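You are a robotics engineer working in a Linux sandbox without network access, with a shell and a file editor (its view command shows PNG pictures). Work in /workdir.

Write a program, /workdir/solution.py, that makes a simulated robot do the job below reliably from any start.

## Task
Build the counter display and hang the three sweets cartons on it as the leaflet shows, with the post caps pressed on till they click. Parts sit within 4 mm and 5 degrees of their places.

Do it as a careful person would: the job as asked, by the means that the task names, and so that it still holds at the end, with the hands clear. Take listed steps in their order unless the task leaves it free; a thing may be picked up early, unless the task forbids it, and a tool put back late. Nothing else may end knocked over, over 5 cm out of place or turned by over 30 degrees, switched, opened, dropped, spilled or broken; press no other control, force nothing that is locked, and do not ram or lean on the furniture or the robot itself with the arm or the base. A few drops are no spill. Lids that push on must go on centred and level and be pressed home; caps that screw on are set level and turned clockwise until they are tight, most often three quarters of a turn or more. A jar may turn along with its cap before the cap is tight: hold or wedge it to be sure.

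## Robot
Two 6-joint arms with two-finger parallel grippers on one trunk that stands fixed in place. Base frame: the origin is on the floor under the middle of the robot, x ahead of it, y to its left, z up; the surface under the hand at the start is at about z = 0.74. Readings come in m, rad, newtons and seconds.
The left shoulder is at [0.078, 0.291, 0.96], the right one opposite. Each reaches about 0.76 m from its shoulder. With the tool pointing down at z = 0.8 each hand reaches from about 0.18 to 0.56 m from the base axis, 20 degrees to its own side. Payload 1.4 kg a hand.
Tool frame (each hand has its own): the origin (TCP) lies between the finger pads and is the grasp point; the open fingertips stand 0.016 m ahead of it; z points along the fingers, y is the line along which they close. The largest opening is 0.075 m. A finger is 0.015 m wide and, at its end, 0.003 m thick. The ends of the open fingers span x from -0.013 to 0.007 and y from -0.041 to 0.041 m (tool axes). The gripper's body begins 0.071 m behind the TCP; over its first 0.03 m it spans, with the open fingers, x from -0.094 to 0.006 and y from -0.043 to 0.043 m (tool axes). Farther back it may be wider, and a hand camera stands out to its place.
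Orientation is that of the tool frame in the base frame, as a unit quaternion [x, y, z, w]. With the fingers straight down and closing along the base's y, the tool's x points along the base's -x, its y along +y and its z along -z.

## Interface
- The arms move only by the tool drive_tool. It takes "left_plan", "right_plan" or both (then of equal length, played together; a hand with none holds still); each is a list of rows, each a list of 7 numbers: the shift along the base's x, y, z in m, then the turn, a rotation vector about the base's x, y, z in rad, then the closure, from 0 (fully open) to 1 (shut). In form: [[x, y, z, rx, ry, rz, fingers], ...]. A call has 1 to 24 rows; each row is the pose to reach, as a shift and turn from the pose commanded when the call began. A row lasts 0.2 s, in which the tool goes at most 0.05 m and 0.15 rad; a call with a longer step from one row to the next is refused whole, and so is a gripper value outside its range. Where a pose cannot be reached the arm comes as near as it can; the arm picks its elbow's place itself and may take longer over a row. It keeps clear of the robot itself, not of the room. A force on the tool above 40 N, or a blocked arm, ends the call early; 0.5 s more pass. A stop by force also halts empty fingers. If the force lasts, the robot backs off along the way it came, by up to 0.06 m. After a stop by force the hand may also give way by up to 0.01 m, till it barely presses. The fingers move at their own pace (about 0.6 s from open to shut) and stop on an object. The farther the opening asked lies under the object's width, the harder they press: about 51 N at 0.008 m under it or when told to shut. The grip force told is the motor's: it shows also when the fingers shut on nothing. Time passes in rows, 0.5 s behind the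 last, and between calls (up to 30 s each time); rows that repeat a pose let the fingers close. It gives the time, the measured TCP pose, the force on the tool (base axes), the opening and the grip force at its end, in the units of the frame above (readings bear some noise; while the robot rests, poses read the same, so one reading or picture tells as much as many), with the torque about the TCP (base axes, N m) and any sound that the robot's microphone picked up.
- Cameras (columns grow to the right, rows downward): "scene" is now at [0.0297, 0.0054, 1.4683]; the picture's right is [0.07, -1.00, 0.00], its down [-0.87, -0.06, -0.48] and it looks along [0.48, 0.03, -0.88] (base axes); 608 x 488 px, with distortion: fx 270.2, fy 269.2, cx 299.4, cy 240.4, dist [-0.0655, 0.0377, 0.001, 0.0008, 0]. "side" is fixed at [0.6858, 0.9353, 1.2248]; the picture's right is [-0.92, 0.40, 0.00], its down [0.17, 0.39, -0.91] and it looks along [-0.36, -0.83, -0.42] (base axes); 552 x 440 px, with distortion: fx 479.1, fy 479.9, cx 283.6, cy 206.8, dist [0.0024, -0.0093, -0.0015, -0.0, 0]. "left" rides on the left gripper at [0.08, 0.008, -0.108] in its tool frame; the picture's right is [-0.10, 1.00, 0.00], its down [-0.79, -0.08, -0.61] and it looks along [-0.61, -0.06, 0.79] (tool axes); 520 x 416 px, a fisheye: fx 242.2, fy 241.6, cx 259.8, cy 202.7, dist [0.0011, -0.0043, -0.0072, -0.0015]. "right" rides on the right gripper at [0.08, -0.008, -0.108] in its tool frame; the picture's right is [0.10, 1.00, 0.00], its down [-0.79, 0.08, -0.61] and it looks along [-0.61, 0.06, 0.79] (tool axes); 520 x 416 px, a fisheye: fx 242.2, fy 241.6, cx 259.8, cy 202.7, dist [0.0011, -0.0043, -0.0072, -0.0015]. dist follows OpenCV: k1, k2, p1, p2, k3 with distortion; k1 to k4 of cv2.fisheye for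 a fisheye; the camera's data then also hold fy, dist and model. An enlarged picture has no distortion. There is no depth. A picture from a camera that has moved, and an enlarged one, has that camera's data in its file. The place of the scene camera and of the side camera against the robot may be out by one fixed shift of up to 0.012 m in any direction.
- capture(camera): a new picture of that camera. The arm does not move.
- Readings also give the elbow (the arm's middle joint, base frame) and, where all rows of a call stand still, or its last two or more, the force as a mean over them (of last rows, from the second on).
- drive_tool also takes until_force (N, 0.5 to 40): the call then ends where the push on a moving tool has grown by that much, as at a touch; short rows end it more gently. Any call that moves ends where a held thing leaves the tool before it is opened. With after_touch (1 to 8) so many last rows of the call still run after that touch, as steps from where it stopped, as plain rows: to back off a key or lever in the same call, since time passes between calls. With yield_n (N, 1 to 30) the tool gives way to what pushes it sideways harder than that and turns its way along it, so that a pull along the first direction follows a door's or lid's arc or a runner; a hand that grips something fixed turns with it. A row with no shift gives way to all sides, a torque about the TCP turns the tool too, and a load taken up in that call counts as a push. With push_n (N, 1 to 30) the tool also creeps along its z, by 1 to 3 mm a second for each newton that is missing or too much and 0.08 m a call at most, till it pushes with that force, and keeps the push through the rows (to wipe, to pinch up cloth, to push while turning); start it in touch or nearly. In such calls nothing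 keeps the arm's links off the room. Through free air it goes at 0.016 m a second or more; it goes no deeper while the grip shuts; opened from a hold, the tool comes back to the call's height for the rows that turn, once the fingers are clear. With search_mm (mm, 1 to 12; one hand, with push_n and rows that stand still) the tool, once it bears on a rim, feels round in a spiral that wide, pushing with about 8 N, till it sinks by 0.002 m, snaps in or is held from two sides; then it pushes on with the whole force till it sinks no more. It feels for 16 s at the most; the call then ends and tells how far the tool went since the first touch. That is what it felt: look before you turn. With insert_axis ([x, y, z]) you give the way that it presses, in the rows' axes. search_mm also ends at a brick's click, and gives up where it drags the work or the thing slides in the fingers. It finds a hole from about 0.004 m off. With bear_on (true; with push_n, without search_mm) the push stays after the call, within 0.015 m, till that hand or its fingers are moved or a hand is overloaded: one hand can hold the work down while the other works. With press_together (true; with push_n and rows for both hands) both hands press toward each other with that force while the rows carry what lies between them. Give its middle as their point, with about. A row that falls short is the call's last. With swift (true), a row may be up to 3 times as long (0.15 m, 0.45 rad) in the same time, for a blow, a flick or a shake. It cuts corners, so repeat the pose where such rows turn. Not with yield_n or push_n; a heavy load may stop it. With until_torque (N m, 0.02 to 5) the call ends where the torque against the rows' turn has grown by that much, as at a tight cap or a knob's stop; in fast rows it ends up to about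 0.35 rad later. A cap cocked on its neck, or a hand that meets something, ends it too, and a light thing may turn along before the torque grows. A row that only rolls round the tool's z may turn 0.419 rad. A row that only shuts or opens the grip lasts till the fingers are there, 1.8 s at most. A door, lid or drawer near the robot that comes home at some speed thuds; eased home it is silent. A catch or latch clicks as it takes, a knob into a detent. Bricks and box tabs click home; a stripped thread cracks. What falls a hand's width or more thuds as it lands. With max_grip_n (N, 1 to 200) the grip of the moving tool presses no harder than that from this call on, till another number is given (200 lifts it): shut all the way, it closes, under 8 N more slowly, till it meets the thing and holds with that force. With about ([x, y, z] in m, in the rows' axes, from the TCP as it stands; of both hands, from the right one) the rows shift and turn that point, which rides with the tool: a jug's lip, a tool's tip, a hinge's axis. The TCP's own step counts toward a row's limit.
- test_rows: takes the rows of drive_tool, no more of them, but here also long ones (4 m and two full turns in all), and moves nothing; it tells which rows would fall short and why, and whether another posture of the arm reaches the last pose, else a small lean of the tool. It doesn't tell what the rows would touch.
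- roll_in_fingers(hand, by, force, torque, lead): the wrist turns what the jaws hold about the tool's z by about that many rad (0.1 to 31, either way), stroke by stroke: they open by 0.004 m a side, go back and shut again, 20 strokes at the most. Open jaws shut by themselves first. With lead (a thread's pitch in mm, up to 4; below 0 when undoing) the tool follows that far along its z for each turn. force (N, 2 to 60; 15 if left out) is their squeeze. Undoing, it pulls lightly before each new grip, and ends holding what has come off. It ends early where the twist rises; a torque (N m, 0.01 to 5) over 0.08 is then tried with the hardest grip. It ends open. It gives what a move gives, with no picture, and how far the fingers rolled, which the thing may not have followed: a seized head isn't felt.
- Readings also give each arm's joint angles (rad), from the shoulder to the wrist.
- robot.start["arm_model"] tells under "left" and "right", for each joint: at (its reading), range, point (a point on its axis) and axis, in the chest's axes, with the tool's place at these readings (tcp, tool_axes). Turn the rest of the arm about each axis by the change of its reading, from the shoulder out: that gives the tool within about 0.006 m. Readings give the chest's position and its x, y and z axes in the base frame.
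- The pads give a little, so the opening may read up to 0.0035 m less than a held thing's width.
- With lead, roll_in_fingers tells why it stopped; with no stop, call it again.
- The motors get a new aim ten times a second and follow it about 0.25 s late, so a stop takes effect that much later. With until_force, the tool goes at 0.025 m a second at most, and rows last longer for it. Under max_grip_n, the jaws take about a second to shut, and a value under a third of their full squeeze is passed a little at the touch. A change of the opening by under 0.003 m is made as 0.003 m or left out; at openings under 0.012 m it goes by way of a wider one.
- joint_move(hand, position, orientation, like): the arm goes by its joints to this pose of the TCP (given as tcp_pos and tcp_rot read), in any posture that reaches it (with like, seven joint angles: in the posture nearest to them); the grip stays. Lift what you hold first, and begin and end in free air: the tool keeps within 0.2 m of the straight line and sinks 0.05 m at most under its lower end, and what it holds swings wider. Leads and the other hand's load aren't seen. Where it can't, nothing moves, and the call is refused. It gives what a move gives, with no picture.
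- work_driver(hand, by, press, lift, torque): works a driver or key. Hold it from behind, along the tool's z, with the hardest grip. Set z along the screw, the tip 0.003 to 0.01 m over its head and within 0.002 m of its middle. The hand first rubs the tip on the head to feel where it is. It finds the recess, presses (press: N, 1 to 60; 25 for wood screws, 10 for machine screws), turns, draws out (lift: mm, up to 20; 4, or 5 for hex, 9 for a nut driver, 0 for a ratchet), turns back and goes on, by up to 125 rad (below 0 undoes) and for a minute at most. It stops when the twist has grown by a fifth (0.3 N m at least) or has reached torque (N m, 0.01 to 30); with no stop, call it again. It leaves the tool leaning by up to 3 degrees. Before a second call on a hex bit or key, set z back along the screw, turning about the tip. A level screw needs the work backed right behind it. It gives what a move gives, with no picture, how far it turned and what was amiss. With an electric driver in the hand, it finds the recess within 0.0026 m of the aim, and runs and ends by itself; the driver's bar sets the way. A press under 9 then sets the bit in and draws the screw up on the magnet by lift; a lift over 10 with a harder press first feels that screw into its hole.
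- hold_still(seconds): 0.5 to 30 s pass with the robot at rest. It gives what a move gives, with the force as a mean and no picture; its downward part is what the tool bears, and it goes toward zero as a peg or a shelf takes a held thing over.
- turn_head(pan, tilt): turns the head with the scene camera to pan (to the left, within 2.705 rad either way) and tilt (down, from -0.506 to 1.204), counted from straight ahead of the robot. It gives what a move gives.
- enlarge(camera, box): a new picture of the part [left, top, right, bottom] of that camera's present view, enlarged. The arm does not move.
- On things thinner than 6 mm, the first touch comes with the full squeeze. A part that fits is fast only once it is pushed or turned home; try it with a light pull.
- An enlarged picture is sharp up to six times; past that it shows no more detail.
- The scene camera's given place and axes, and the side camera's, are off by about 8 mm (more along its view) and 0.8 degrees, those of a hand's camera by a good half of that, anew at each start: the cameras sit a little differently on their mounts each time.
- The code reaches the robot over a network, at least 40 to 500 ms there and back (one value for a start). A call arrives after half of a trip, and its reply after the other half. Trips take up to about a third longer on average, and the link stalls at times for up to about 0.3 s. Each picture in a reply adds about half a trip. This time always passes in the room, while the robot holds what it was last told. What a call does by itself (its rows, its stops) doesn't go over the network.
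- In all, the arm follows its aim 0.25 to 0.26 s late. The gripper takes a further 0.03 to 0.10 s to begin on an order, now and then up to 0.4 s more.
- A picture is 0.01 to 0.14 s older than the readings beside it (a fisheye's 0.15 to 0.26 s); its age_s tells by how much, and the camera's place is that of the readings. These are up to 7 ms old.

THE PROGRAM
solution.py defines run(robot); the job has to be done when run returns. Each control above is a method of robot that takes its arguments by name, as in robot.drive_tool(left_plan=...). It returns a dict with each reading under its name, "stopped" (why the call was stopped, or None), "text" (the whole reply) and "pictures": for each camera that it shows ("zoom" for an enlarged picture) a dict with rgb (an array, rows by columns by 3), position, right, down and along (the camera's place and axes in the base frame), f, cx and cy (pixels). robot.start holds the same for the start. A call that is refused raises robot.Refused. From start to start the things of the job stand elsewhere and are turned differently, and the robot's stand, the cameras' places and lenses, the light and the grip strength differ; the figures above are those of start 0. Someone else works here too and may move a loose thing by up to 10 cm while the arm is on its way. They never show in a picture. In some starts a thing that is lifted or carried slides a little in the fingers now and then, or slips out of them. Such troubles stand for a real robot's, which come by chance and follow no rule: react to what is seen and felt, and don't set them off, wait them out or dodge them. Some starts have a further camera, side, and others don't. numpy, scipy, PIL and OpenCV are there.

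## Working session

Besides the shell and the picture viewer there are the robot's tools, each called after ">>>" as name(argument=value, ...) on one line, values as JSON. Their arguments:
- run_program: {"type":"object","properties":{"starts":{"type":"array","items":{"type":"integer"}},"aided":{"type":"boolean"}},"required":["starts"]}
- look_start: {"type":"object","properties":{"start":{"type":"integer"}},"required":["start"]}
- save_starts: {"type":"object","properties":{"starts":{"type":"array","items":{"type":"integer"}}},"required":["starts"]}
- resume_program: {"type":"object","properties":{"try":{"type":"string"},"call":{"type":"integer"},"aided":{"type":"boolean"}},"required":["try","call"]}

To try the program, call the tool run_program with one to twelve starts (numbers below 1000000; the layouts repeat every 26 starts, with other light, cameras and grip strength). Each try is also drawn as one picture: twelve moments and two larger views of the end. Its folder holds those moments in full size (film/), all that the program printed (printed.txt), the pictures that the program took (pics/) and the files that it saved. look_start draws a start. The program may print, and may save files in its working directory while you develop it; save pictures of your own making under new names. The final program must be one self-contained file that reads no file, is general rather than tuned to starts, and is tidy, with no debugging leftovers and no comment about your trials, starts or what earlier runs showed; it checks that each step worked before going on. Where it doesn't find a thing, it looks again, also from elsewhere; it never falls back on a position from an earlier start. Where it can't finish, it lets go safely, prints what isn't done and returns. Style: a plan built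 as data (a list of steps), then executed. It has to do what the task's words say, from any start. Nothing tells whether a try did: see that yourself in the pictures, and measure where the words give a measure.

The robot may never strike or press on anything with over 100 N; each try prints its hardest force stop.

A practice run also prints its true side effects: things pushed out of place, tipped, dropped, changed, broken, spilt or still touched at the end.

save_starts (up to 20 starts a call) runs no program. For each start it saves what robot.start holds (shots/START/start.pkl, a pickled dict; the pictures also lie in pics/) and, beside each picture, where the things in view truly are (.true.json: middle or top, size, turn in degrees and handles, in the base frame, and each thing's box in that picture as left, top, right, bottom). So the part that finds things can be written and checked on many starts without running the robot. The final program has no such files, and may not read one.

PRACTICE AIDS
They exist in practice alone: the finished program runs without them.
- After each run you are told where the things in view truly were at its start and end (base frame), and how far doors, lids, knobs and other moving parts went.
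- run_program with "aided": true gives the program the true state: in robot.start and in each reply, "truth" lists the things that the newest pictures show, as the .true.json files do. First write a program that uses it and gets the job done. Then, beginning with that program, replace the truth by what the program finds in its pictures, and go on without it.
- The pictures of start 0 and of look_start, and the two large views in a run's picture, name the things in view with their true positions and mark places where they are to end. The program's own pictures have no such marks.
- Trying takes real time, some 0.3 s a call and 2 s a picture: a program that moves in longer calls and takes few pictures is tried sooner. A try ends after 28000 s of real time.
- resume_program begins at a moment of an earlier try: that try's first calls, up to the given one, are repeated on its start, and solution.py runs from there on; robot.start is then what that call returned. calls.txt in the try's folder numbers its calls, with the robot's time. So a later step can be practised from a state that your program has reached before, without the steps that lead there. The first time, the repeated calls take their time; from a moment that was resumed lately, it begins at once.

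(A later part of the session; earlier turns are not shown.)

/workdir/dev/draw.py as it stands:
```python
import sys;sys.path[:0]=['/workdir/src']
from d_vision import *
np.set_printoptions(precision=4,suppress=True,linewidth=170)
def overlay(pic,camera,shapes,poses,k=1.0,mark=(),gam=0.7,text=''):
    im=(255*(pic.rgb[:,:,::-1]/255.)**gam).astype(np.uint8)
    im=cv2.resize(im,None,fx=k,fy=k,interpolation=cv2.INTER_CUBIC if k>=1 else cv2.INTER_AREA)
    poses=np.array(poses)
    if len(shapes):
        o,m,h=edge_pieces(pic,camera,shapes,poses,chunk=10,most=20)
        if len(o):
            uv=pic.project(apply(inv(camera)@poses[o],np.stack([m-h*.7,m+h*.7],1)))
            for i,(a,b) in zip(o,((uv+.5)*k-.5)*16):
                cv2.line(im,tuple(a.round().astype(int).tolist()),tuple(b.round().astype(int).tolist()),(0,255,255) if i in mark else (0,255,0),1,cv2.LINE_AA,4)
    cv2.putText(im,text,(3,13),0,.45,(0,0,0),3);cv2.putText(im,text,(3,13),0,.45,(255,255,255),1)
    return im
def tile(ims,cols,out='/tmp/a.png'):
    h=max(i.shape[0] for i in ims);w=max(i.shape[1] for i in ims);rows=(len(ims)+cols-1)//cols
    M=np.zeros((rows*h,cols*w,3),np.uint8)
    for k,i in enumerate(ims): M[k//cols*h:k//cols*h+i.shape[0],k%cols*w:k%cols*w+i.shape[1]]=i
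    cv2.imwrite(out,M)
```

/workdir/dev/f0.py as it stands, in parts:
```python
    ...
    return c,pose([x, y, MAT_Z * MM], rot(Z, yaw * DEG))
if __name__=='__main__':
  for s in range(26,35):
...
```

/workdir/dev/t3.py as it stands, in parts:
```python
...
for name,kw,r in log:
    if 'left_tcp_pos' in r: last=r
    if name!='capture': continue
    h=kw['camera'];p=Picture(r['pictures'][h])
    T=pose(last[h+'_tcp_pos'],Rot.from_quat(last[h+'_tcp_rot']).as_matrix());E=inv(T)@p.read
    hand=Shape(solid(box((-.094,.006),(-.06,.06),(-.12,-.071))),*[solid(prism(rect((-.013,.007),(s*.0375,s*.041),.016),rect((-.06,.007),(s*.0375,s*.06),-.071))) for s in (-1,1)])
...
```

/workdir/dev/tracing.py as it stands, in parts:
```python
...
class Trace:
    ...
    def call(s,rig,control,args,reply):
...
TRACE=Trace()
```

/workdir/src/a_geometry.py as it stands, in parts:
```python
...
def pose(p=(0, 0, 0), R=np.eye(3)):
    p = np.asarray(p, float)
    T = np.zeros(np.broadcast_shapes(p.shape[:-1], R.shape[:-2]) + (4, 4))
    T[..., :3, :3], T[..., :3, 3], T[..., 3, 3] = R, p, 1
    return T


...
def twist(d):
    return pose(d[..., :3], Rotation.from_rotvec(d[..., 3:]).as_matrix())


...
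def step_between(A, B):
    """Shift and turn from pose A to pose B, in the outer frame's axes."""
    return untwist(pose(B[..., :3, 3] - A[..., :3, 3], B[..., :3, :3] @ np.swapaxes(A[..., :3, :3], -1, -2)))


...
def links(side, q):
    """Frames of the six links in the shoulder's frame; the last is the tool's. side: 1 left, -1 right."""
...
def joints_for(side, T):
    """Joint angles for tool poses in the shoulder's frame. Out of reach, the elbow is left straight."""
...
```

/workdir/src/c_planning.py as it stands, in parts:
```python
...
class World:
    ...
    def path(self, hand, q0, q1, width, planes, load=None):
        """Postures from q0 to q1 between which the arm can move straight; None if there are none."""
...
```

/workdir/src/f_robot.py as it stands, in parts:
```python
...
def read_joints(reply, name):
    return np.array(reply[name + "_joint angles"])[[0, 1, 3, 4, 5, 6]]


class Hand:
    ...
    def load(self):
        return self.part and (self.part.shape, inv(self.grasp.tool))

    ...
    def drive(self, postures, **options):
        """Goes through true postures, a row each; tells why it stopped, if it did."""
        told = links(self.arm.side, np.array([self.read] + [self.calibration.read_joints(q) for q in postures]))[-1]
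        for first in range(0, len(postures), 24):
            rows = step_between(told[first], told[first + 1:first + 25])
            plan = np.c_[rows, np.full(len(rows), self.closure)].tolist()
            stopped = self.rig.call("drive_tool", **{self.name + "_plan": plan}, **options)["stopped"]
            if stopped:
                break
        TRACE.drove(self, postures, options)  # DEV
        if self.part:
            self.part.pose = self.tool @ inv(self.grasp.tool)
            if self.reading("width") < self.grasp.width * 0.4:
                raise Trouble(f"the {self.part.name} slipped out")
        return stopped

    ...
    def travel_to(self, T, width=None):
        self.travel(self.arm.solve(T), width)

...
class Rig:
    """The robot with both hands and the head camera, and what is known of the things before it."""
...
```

```bash
cd /workdir/dev; cat > j0.py <<'E'
from draw import *
import pickle
def replies(run):
    out=[]
    with open(f'/workdir/runs/{run}/replies.pkl','rb') as f:
        while 1:
            try: out.append(pickle.load(f))
            except EOFError: return out
def rj(r,h): return np.array(r[h+'_joint angles'])[[0,1,3,4,5,6]]
def tcp(r,h): return pose(r[h+'_tcp_pos'],Rotation.from_quat(r[h+'_tcp_rot']).as_matrix())
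if __name__=='__main__':
    R=replies(sys.argv[1]);h=sys.argv[2];side=1 if h=='left' else -1;S=pose([.06,.3*side,.96])
    cmd=None;qc=None
    for n,c,a,r,p in R:
        if c=='drive_tool' and h+'_plan' in a:
            if cmd is None: cmd=inv(S)@tcp(r,h);cmd=links(side,PARKED)[-1];qc=PARKED;continue
            rows=np.array(a[h+'_plan']);D=twist(rows[:,:6]);T=pose(cmd[:3,3]+D[:,:3,3],D[:,:3,:3]@cmd[:3,:3]);q=joints_for(side,T)
            e=(rj(r,h)-q[-1])/DEG
            print(n,len(rows),'move',((q[-1]-(q[-4] if len(q)>3 else qc))/DEG).round(1),'e',e.round(2),r[h+'_width'],'STOP' if r['stopped'] else '')
            cmd=T[-1];qc=q[-1]
            if r['stopped']: break
        elif h+'_tcp_pos' in r and c=='capture' and 0: print('   ',c,(rj(r,h)-qc)/DEG)
E
python j0.py 010_start27 right; python - <<'E'
from j0 import *
R=replies('010_start27')
for n,c,a,r,p in R[37:42]+R[134:135]: print(n,c,r['text'][:900],{k:v.get('age_s') for k,v in p.items()},'\n')
E
```

```text
21 11 move [13.8  1.2  1.3  0.5 -0.   1.9] e [-0.14  0.02  0.04 -0.1  -0.11 -0.36] 0.0749 
23 7 move [ 0.8 -0.1  2.7 -6.8 -5.  -8.6] e [ 0.06  0.19 -0.13 -0.04  0.14  0.26] 0.0749 
25 6 move [ 8.7  6.4 -8.8  8.   8.9 16. ] e [-0.18 -0.12  0.12 -0.32 -0.17 -0.09] 0.0749 
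27 13 move [ -3.8  -1.4   2.6  -1.4  -1.6 -16.1] e [-0.11  0.04  0.12 -0.22  0.07  0.18] 0.0749 
29 22 move [-6.1 -1.  -1.   0.9  0.   6.9] e [ 0.23 -0.16  0.18 -0.21  0.17 -0.2 ] 0.0749 
30 19 move [  8.4   4.    0.6 -15.1   3.    2.2] e [ 0.14 -0.02 -0.29  0.41  0.18 -0.32] 0.0369 
33 2 move [ 0.4  2.6 -1.5 -1.4  2.3 -0.1] e [ 0.04 -0.02 -0.13  0.16 -0.06 -0.26] 0.0369 
34 5 move [-1.   3.4 -4.   0.5 -0.9 -0.4] e [ 0.05  0.01  0.12 -0.29  0.23  0.11] 0.0369 
35 2 move [-0.  -0.  -0.3  0.4 -0.3 -0.4] e [ 0.06  0.1   0.15 -0.73  0.3   0.09] 0.0369 
36 2 move [-0.  -0.1 -0.   0.4 -0.1  0. ] e [ 0.07  0.13 -0.12 -0.25  0.08 -0.05] 0.0369 
37 2 move [-0.  -0.   0.3 -0.5  0.2  0.1] e [-0.15  0.16 -0.39  0.23 -0.13 -0.2 ] 0.0369 
38 1 move [0. 0. 0. 0. 0. 0.] e [-0.03  0.16 -0.16  0.23  0.04 -0.2 ] 0.0239 
39 6 move [ 0.  -2.5 -1.7  4.1  0.   0.1] e [-0.11  0.27  0.16  1.57 -0.16 -0.22] 0.0239 
42 14 move [  4.8   7.5 -13.7   8.7   5.8   3.6] e [-0.09 -0.03  0.25  1.42 -0.93 -0.2 ] 0.0239 
44 2 move [ 0.   0.4 -1.1  1.5  0.5  1.4] e [-0.05  0.05  0.39  0.76 -0.6  -0.4 ] 0.0239 
45 2 move [-0.  -0.1 -0.1  0.6 -0.4  0.2] e [-0.02  0.15  0.36  1.   -0.41 -0.26] 0.0239 
46 2 move [-0.  -0.1  0.  -0.2 -0.2 -0.1] e [-0.04  0.75 -1.42  2.27 -0.22 -0.05] 0.0239 
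47 6 move [ 0.   0.7  3.7 -4.4 -0.1 -0.1] e [-0.04  0.19 -0.15  1.23 -0.01 -0.34] 0.0239 
48 2 move [ 0.   0.3 -0.8  0.8 -0.2  0.3] e [ 0.07  0.17  0.01  1.04  0.03 -0.45] 0.0239 
49 1 move [0. 0. 0. 0. 0. 0.] e [-0.04  0.17 -0.28  0.81 -0.08 -0.45] 0.0369 
50 7 move [ 1.3 -2.2  3.   0.3  1.1  1.2] e [-0.04  0.65 -0.84  0.35 -0.14 -0.01] 0.0369 
54 21 move [ -8.3  -2.4   7.2 -11.   -0.8  -9.3] e [ 0.08  0.17  0.05 -0.39  0.22  0.32] 0.0369 
57 2 move [ 0.5  2.3 -1.3 -1.   1.8  0.4] e [-0.03  0.08 -0.    0.11 -0.18  0.03] 0.0369 
58 5 move [-0.4  4.  -3.2 -1.  -0.2 -0.1] e [-0.05 -0.03  0.13 -0.19 -0.17  0.09] 0.0369 
59 2 move [ 0.   0.1 -0.1  0.3 -0.  -0.1] e [ 0.15 -0.03  0.16 -0.38  0.24  0.09] 0.0369 
60 2 move [-0.2 -0.  -0.   0.2 -0.4 -0. ] e [ 0.23 -0.02 -0.33  0.23  0.59  0.1 ] 0.0369 
61 2 move [-0.1  0.   0.5 -0.6 -0.4 -0. ] e [ 0.09 -0.03 -0.3   0.44  0.31  0.1 ] 0.0369 
62 1 move [0. 0. 0. 0. 0. 0.] e [ 0.09 -0.03 -0.3   0.44  0.54  0.1 ] 0.0239 
63 6 move [ 0.1 -2.  -2.3  4.1  0.   0. ] e [0.15 0.2  0.   1.67 0.48 0.09] 0.0239 
67 11 move [ 7.4 -0.9  1.3  4.2  5.6  3.5] e [-0.05  0.34  0.17  0.86 -0.25 -0.08] 0.0239 
70 2 move [ 0.3 -0.4  0.4  0.5 -0.3  0.4] e [-0.2   0.24  0.34  0.5  -0.35 -0.46] 0.0239 
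71 2 move [ 0.1  0.1 -0.2  0.4  0.1  0.4] e [-0.23  0.26  0.22  0.83 -0.45 -0.42] 0.0239 
72 2 move [ 0.  -0.   0.1 -0.3  0.1 -0. ] e [-0.2   0.28 -0.18  1.46 -0.54 -0.39] 0.0239 
75 2 move [-0.1  0.1  0.2 -0.5 -0.2 -0.1] e [-0.08  0.14 -0.4   1.95 -0.35 -0.26] 0.0239 
76 2 move [-0.1  0.1  0.2 -0.5 -0.2 -0.1] e [ 0.03  0.29 -0.55  2.14 -0.16 -0.13] 0.0239 
77 2 move [-0.1 -0.1  0.1 -0.2 -0.2 -0.1] e [ 0.09  0.32 -0.07  1.36 -0.19 -0.17] 0.0239 
78 6 move [-0.   2.1  2.1 -4.1  0.   0. ] e [-0.01 -0.05  0.39  0.63  0.01 -0.35] 0.0239 
79 2 move [ 0.1  0.4 -0.5  0.8 -0.2  0.2] e [ 0.01 -0.05  0.28  0.56  0.34 -0.31] 0.0239 
80 1 move [0. 0. 0. 0. 0. 0.] e [ 0.01 -0.05  0.1   0.33  0.22 -0.31] 0.0369 
81 7 move [ 1.3 -2.7  1.5  1.6  1.   0.9] e [-0.19  0.05  0.38 -0.79 -0.41 -0.18] 0.0369 
84 21 move [-13.6  -2.2  -5.7   9.1  -6.3  -1.1] e [ 0.4  -0.12  0.23 -0.26  0.44  0.3 ] 0.0369 
104 18 move [ 9.9  1.8 -1.9 -1.1 -4.2 -1.2] e [-0.14 -0.13  0.16  0.11  0.18 -0.06] 0.0749 
108 2 move [ 0.8  0.4  1.2 -2.2 -0.1  0.9] e [-0.16 -0.15 -0.1   0.24  0.09 -0.48] 0.0749 
109 5 move [ 1.7  0.7  2.3 -4.1  0.9  2.1] e [-0.27 -0.58 -0.06  0.79  0.1  -0.17] 0.0749 
110 2 move [ 0.1  0.4  0.  -0.6  0.  -0.3] e [-0.27 -0.34 -0.07  0.44  0.03 -0.04] 0.0749 
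111 2 move [ 0.  -0.3  0.   0.3  0.1 -0.1] e [-0.21 -0.2   0.23  0.11 -0.03  0.09] 0.0749 
112 2 move [-0.1 -0.1 -0.3  0.3  0.1 -0.1] e [-0.22  0.05  0.03 -0.12 -0.09  0.1 ] 0.0749 
113 1 move [0. 0. 0. 0. 0. 0.] e [-0.22 -0.18  0.2  -0.23  0.48 -0.01] 0.0695 
121 24 move [  2.6   2.   19.  -13.7  13.3   9.6] e [ 0.05  0.16 -0.13  1.19  0.26 -0.28] 0.0695 
122 2 move [ 0.6  0.5  4.6 -3.3  3.2  2.3] e [-0.18 -0.17 -0.03  1.25 -0.32 -0.3 ] 0.0695 
126 2 move [ 0.2  0.4 -1.5  2.2  1.1  1.7] e [-0.12 -0.02  0.38  0.01 -0.25 -0.96] 0.0695 
127 2 move [-0.1 -0.1 -0.4  1.3 -0.1  0.7] e [-0.05  0.12  0.1   0.47 -0.1  -0.67] 0.0695 
128 2 move [-0.1 -0.1  0.3 -0.5 -0.2 -0.3] e [-0.09  0.15  0.05  0.94  0.   -0.38] 0.0695 
132 2 move [-0.1 -0.1  0.  -0.1 -0.1 -0.2] e [-0.04 -0.01  0.03  1.1   0.14 -0.21] 0.0695 
133 2 move [-0.1  0.2  0.  -0.2 -0.1 -0.2] e [ 0.02 -0.05 -0.12  1.26  0.17 -0.05] 0.0695 
134 2 move [-0.1  0.   0.1 -0.2 -0.  -0.2] e [-0.04 -0.09 -0.26  1.43  0.19 -0.06] 0.0695 
135 21 move [ 0.   4.4 -1.5 -2.9  0.   0. ] e [ -0.09 -31.29  -1.73  26.95   0.86  -2.82] 0.0699 STOP
38 drive_tool time_s: 61.1
left_tcp_pos: [0.1854, 0.545, 1.0617]
left_tcp_rot: [-0.516, 0.843, 0.081, 0.13]
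left_force: [-1.4, 0.6, 0.2]
left_mean force: [0.22, -0.03, -0.19]
left_wrist_torque: [-0.01, -0.01, 0.04]
left_width: 0.0749
left_finger_force: 0.1
left_joint angles: [-1.098, -0.056, 0.0, 1.541, 1.349, 1.573, 0.002]
left_elbow: [0.0619, 0.3051, 1.224]
right_tcp_pos: [0.5629, -0.1529, 0.903]
right_tcp_rot: [-0.016, 0.81, 0.001, 0.587]
right_force: [-0.9, 0.4, -1.1]
right_mean force: [0.02, -0.27, -0.15]
right_wrist_torque: [-0.03, 0.0, -0.01]
right_width: 0.0239
right_finger_force: 54.4
right_joint angles: [0.384, 0.456, 0.0, 2.128, -0.672, 1.916, 0.099]
right_elbow: [0.186, -0.2489, 1.1971]
right joints allow a turn about the tool's z of: [1.92, -2.094]
chest position: [-0.0001, -0.0001, 0.96]
chest axes: [[1.0, 0.0, 0.0], [0.0, 1.0, 0.0], [0.0, 0.0, 1.0]]
head pan, tilt: [-0.002, 0.949] {} 

39 drive_tool time_s: 62.9
left_tcp_pos: [0.1854, 0.545, 1.0617]
left_tcp_rot: [-0.516, 0.843, 0.081, 0.13]
left_force: [0.4, -0.1, 0.8]
left_wrist_torque: [0.0, 0.0, 0.0]
left_width: 0.0749
left_finger_force: 0.1
left_joint angles: [-1.098, -0.056, 0.0, 1.541, 1.349, 1.573, 0.002]
left_elbow: [0.0619, 0.3051, 1.224]
right_tcp_pos: [0.5594, -0.1534, 0.9441]
right_tcp_rot: [-0.018, 0.817, -0.001, 0.577]
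right_force: [0.7, -0.2, -2.2]
right_wrist_torque: [-0.01, 0.01, -0.02]
right_width: 0.0239
right_finger_force: 54.3
right_joint angles: [0.384, 0.339, 0.0, 2.068, -0.473, 1.913, 0.101]
right_elbow: [0.16, -0.2599, 1.2091]
right joints allow a turn about the tool's z of: [1.92, -2.094]
chest position: [-0.0001, -0.0001, 0.96]
chest axes: [[1.0, 0.0, 0.0], [0.0, 1.0, 0.0], [0.0, 0.0, 1.0]]
head pan, tilt: [-0.002, 0.949] {} 

40 capture taken {'right': 0.186} 

41 enlarge 0.50 times; it has an f, cx and cy of its own {'zoom': 0.159} 

42 drive_tool time_s: 66.8
left_tcp_pos: [0.1853, 0.545, 1.0617]
left_tcp_rot: [-0.516, 0.843, 0.081, 0.13]
left_force: [0.0, -0.3, -0.5]
left_wrist_torque: [-0.04, 0.0, 0.04]
left_width: 0.0749
left_finger_force: 0.1
left_joint angles: [-1.098, -0.056, 0.0, 1.541, 1.349, 1.573, 0.002]
left_elbow: [0.0619, 0.3051, 1.224]
right_tcp_pos: [0.4985, 0.1929, 0.9725]
right_tcp_rot: [-0.041, 0.81, 0.009, 0.584]
right_force: [-2.4, -2.7, -2.1]
right_wrist_torque: [0.03, -0.04, 0.03]
right_width: 0.0239
right_finger_force: 53.7
right_joint angles: [1.025, 1.073, 0.0, 0.667, 0.358, 2.459, 0.387]
right_elbow: [0.1911, -0.0852, 1.0861]
right joints allow a turn about the tool's z of: [1.571, -0.349]
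chest position: [-0.0001, -0.0001, 0.96]
chest axes: [[1.0, 0.0, 0.0], [0.0, 1.0, 0.0], [0.0, 0.0, 1.0]]
head pan, tilt: [-0.002, 0.949] {} 

135 drive_tool time_s: 181.8
left_tcp_pos: [0.1861, 0.5447, 1.0594]
left_tcp_rot: [-0.517, 0.843, 0.078, 0.129]
left_force: [0.3, -0.4, 0.1]
left_wrist_torque: [0.01, 0.03, 0.03]
left_width: 0.0194
left_finger_force: 0.1
left_joint angles: [-1.096, -0.052, 0.0, 1.548, 1.346, 1.571, 0.005]
left_elbow: [0.0631, 0.3061, 1.224]
right_tcp_pos: [0.5029, 0.0772, 1.0305]
right_tcp_rot: [0.519, 0.539, 0.475, 0.463]
right_force: [-0.2, 0.8, 0.0]
right_wrist_torque: [0.14, -0.04, 0.01]
right_width: 0.0699
right_finger_force: 23.8
right_joint angles: [0.866, 0.478, 0.0, 1.874, -0.604, 2.396, 1.696]
right_elbow: [0.152, -0.192, 1.1939]
right joints allow a turn about the tool's z of: [0.349, -3.665]
chest position: [-0.0001, -0.0001, 0.96]
chest axes: [[1.0, 0.0, 0.0], [0.0, 1.0, 0.0], [0.0, 0.0, 1.0]]
head pan, tilt: [-0.002, 0.949]
stopped in row 5 (right hand): the force on the tool changed by as much as was ask {} 
```

```bash
cd /workdir; cp solution.py dev/main_dev.py; cat > solution.py <<'E'
import sys; sys.path[:0]=['/workdir/src','/workdir/dev']
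from j0 import *
from tracing import TRACE
from g_job import *
def run(robot):
    rig=Rig(robot);h=rig.hands[1];S=h.arm.shoulder
    for T0 in (pose([.46,0,1.0],rot(Y,-75*DEG)@DOWN),pose([.35,-.15,.9],rot(Y,-20*DEG)@DOWN)):
        h.travel_to(inv(rig.world.kit)@T0)
        def go(rows,tag,**kw):
            r=rig.call('drive_tool',right_plan=[[*(np.array(x)*MM).tolist(),0,0,0,0] for x in rows],**kw)
            go.c+=rows[-1]
            if go.p is None: go.p=tcp(r,'right');go.q=rj(r,'right')
            d=step_between(go.p,tcp(r,'right'));print(tag,go.c.round(1),'err',(d[:3]*1000-go.c).round(1),(d[3:]/DEG).round(1),'dq',((rj(r,'right')-go.q)/DEG).round(2));go.q=rj(r,'right')
        go.c=np.zeros(3);go.p=None
        for i in range(3): go([np.zeros(3)],'zero')
        for ax in (Y,Z):
            for s in (1,-1):
                for i in range(4): go([s*.7*ax],'step')
        for s in (1,-1,1,-1): go([s*k*2.*Y for k in (1,2,3,3)],'6mm')
        for s in (1,-1,1,-1): go([s*k*2.*Z for k in (1,2,3,3)],'6mm')
        for s in (1,-1,1,-1): go([s*3*Y+a*np.array([1,1,1]) for a in (2.5,-2,1.5,-1,.6,-.3,0)],'dither')
E
```

```text
(no output)
```

>>> run_program(starts=[27])

```text
start 27: the program ran to its end; ended at 85 s after 67 calls; force stops 0; side effects: none; picture: runs/011_start27/film.png
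truly, at the start (base frame, m): grooved post middle [0.56, -0.15, 0.874], turned -90.0 degrees; grooved post middle [0.56, -0.24, 0.874], turned -90.0 degrees; plain pegboard middle [0.435, 0.395, 0.784], turned -90.0 degrees; notched pegboard middle [0.525, 0.395, 0.791], turned -90.0 degrees; header sign middle [0.345, 0.395, 0.774], turned -90.0 degrees; display hook middle [0.438, -0.14, 0.781], turned -90.0 degrees; red sweets carton middle [0.295, 0.19, 0.797], turned 35.0 degrees; display hook middle [0.438, -0.21, 0.781], turned -90.0 degrees; yellow sweets carton middle [0.351, -0.086, 0.797], turned 59.0 degrees; display hook middle [0.438, -0.28, 0.781], turned -90.0 degrees; pink sweets carton middle [0.42, -0.447, 0.757], turned 17.0 degrees; post cap middle [0.299, 0.426, 0.757], turned -103.0 degrees; post cap middle [0.288, -0.047, 0.757], turned -103.0 degrees; stand board middle [0.435, 0.08, 0.769], turned -90.0 degrees; stand foot middle [0.465, 0.08, 0.771], turned -90.0 degrees
truly, at the end (base frame, m): grooved post middle [0.56, -0.15, 0.874], turned -90.0 degrees; grooved post middle [0.56, -0.24, 0.874], turned -90.0 degrees; plain pegboard middle [0.435, 0.395, 0.784], turned -90.0 degrees; notched pegboard middle [0.525, 0.395, 0.791], turned -90.0 degrees; header sign middle [0.345, 0.395, 0.774], turned -90.0 degrees; display hook middle [0.438, -0.14, 0.781], turned -90.0 degrees; red sweets carton middle [0.295, 0.19, 0.797], turned 35.0 degrees; display hook middle [0.438, -0.21, 0.781], turned -90.0 degrees; yellow sweets carton middle [0.351, -0.086, 0.797], turned 59.0 degrees; display hook middle [0.438, -0.28, 0.781], turned -90.0 degrees; pink sweets carton middle [0.42, -0.447, 0.757], turned 17.0 degrees; post cap middle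 [0.299, 0.426, 0.757], turned -103.0 degrees; post cap middle [0.288, -0.047, 0.757], turned -103.0 degrees; stand board middle [0.435, 0.08, 0.769], turned -90.0 degrees; stand foot middle [0.465, 0.08, 0.771], turned -90.0 degrees
.   0.   0.17]
step [0.  2.1 0. ] err [ 0.1 -0.1 -0.2] [0.1 0.  0. ] dq [ 0.06  0.11 -0.11  0.    0.    0.  ]
step [0.  2.8 0. ] err [0.4 0.7 0.1] [ 0.2  0.  -0.1] dq [ 0.23  0.17 -0.17  0.11  0.    0.23]
step [0.  2.1 0. ] err [ 0.4  1.1 -0.3] [ 0.2  0.  -0.1] dq [-0.11  0.    0.    0.    0.    0.  ]
step [0.  1.4 0. ] err [ 0.4  0.8 -0.6] [ 0.3  0.1 -0.3] dq [-0.17  0.    0.    0.    0.    0.  ]
step [0.  0.7 0. ] err [-0.4  1.2 -1.2] [ 0.2  0.2 -0.2] dq [ 0.06  0.    0.29 -0.11  0.    0.  ]
step [ 0. -0.  0.] err [-0.1  0.8 -0.8] [ 0.2  0.1 -0.3] dq [-0.17 -0.17  0.11  0.    0.   -0.11]
step [ 0.  -0.   0.7] err [-0.2  0.8 -1.4] [ 0.2  0.1 -0.3] dq [0. 0. 0. 0. 0. 0.]
step [ 0.  -0.   1.4] err [-0.1  0.8 -1.6] [ 0.2  0.1 -0.3] dq [ 0.   -0.11 -0.11  0.11  0.    0.  ]
step [ 0.  -0.   2.1] err [ 0.1  0.9 -2.1] [ 0.2  0.1 -0.3] dq [ 0.    0.   -0.11  0.06  0.    0.  ]
step [ 0.  -0.   2.8] err [ 0.3  0.9 -2.6] [ 0.2  0.  -0.4] dq [0. 0. 0. 0. 0. 0.]
step [ 0.  -0.   2.1] err [ 0.3  0.9 -1.8] [ 0.2  0.  -0.4] dq [0. 0. 0. 0. 0. 0.]
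step [ 0.  -0.   1.4] err [ 0.3  0.9 -1.2] [ 0.2  0.1 -0.4] dq [-0.11  0.11  0.    0.    0.    0.  ]
step [ 0.  -0.   0.7] err [ 0.2  0.8 -1.1] [ 0.2  0.1 -0.4] dq [ 0.    0.    0.11 -0.06  0.    0.  ]
step [ 0. -0. -0.] err [ 0.   0.6 -0.8] [ 0.2  0.1 -0.4] dq [ 0.    0.    0.11 -0.11  0.    0.  ]
6mm [ 0.  6. -0.] err [-0.3  0.5 -1.2] [ 0.4  0.1 -0. ] dq [ 0.92  0.57 -0.52  0.    0.    0.52]
6mm [ 0.  0. -0.] err [-0.8  1.1 -0.8] [ 0.2  0.1 -0.4] dq [-0.8  -0.69  0.63  0.    0.   -0.4 ]
6mm [ 0.  6. -0.] err [-0.1  0.6 -1. ] [ 0.4  0.1 -0. ] dq [ 0.8   0.57 -0.74  0.    0.    0.52]
6mm [ 0.  0. -0.] err [-0.3  0.6 -1.2] [ 0.2  0.2 -0.3] dq [-0.8  -0.46  0.63  0.    0.   -0.63]
6mm [0. 0. 6.] err [ 0.1  0.  -2.5] [ 0.2  0.1 -0.4] dq [-0.23 -0.34 -0.69  0.92  0.    0.  ]
6mm [0. 0. 0.] err [-0.4  0.3  0. ] [ 0.2  0.1 -0.3] dq [ 0.23  0.23  0.69 -0.8   0.    0.  ]
6mm [0. 0. 6.] err [-0.8  0.1 -1.7] [ 0.2  0.1 -0.3] dq [-0.11 -0.4  -0.63  0.97  0.    0.  ]
6mm [0. 0. 0.] err [-1.   0.  -0.5] [ 0.2  0.1 -0.3] dq [ 0.    0.17  0.8  -1.09  0.   -0.11]
dither [0. 3. 0.] err [-0.7  0.2 -1.5] [ 0.3  0.2 -0.3] dq [ 0.4   0.52 -0.29  0.    0.    0.4 ]
dither [0. 0. 0.] err [ 0.3  0.1 -1.3] [ 0.2  0.  -0.3] dq [-0.52 -0.17  0.23 -0.23  0.   -0.46]
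dither [0. 3. 0.] err [-1.   0.4 -1.7] [ 0.2  0.2 -0.1] dq [ 0.63  0.17 -0.23  0.23  0.    0.4 ]
dither [0. 0. 0.] err [-0.4  0.1 -1.7] [ 0.3  0.1 -0.3] dq [-0.63 -0.29  0.4  -0.29 -0.11 -0.4 ]
```

```bash
cd /workdir; wc -l src/*.py dev/*.py; ls runs
```

```text
   135 src/a_geometry.py
   222 src/b_shapes.py
   453 src/c_planning.py
   224 src/d_vision.py
   213 src/e_finding.py
   255 src/f_robot.py
   254 src/g_job.py
    34 dev/bench0.py
    45 dev/bench1.py
    36 dev/cal.py
    20 dev/draw.py
    36 dev/ex.py
    36 dev/f0.py
    35 dev/f1.py
    14 dev/f2.py
    23 dev/f3.py
    16 dev/f4.py
    22 dev/j0.py
    16 dev/k0.py
    14 dev/k1.py
    58 dev/kin.py
    12 dev/main_dev.py
    29 dev/mdl.py
    46 dev/rb.py
    11 dev/show.py
    14 dev/t0.py
    22 dev/t1.py
     8 dev/t10.py
    36 dev/t2.py
    22 dev/t3.py
    41 dev/t4.py
    17 dev/t5.py
    15 dev/t6.py
    31 dev/t7.py
    12 dev/t8.py
    12 dev/t9.py
    59 dev/tracing.py
   201 dev/vis.py
  2749 total
003_start4
004_start4
005_start3
006_start3
006_start9
007_start3
008_start26
008_start27
008_start28
008_start29
008_start30
008_start31
008_start32
008_start33
008_start34
009_start27
010_start27
011_start27
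```

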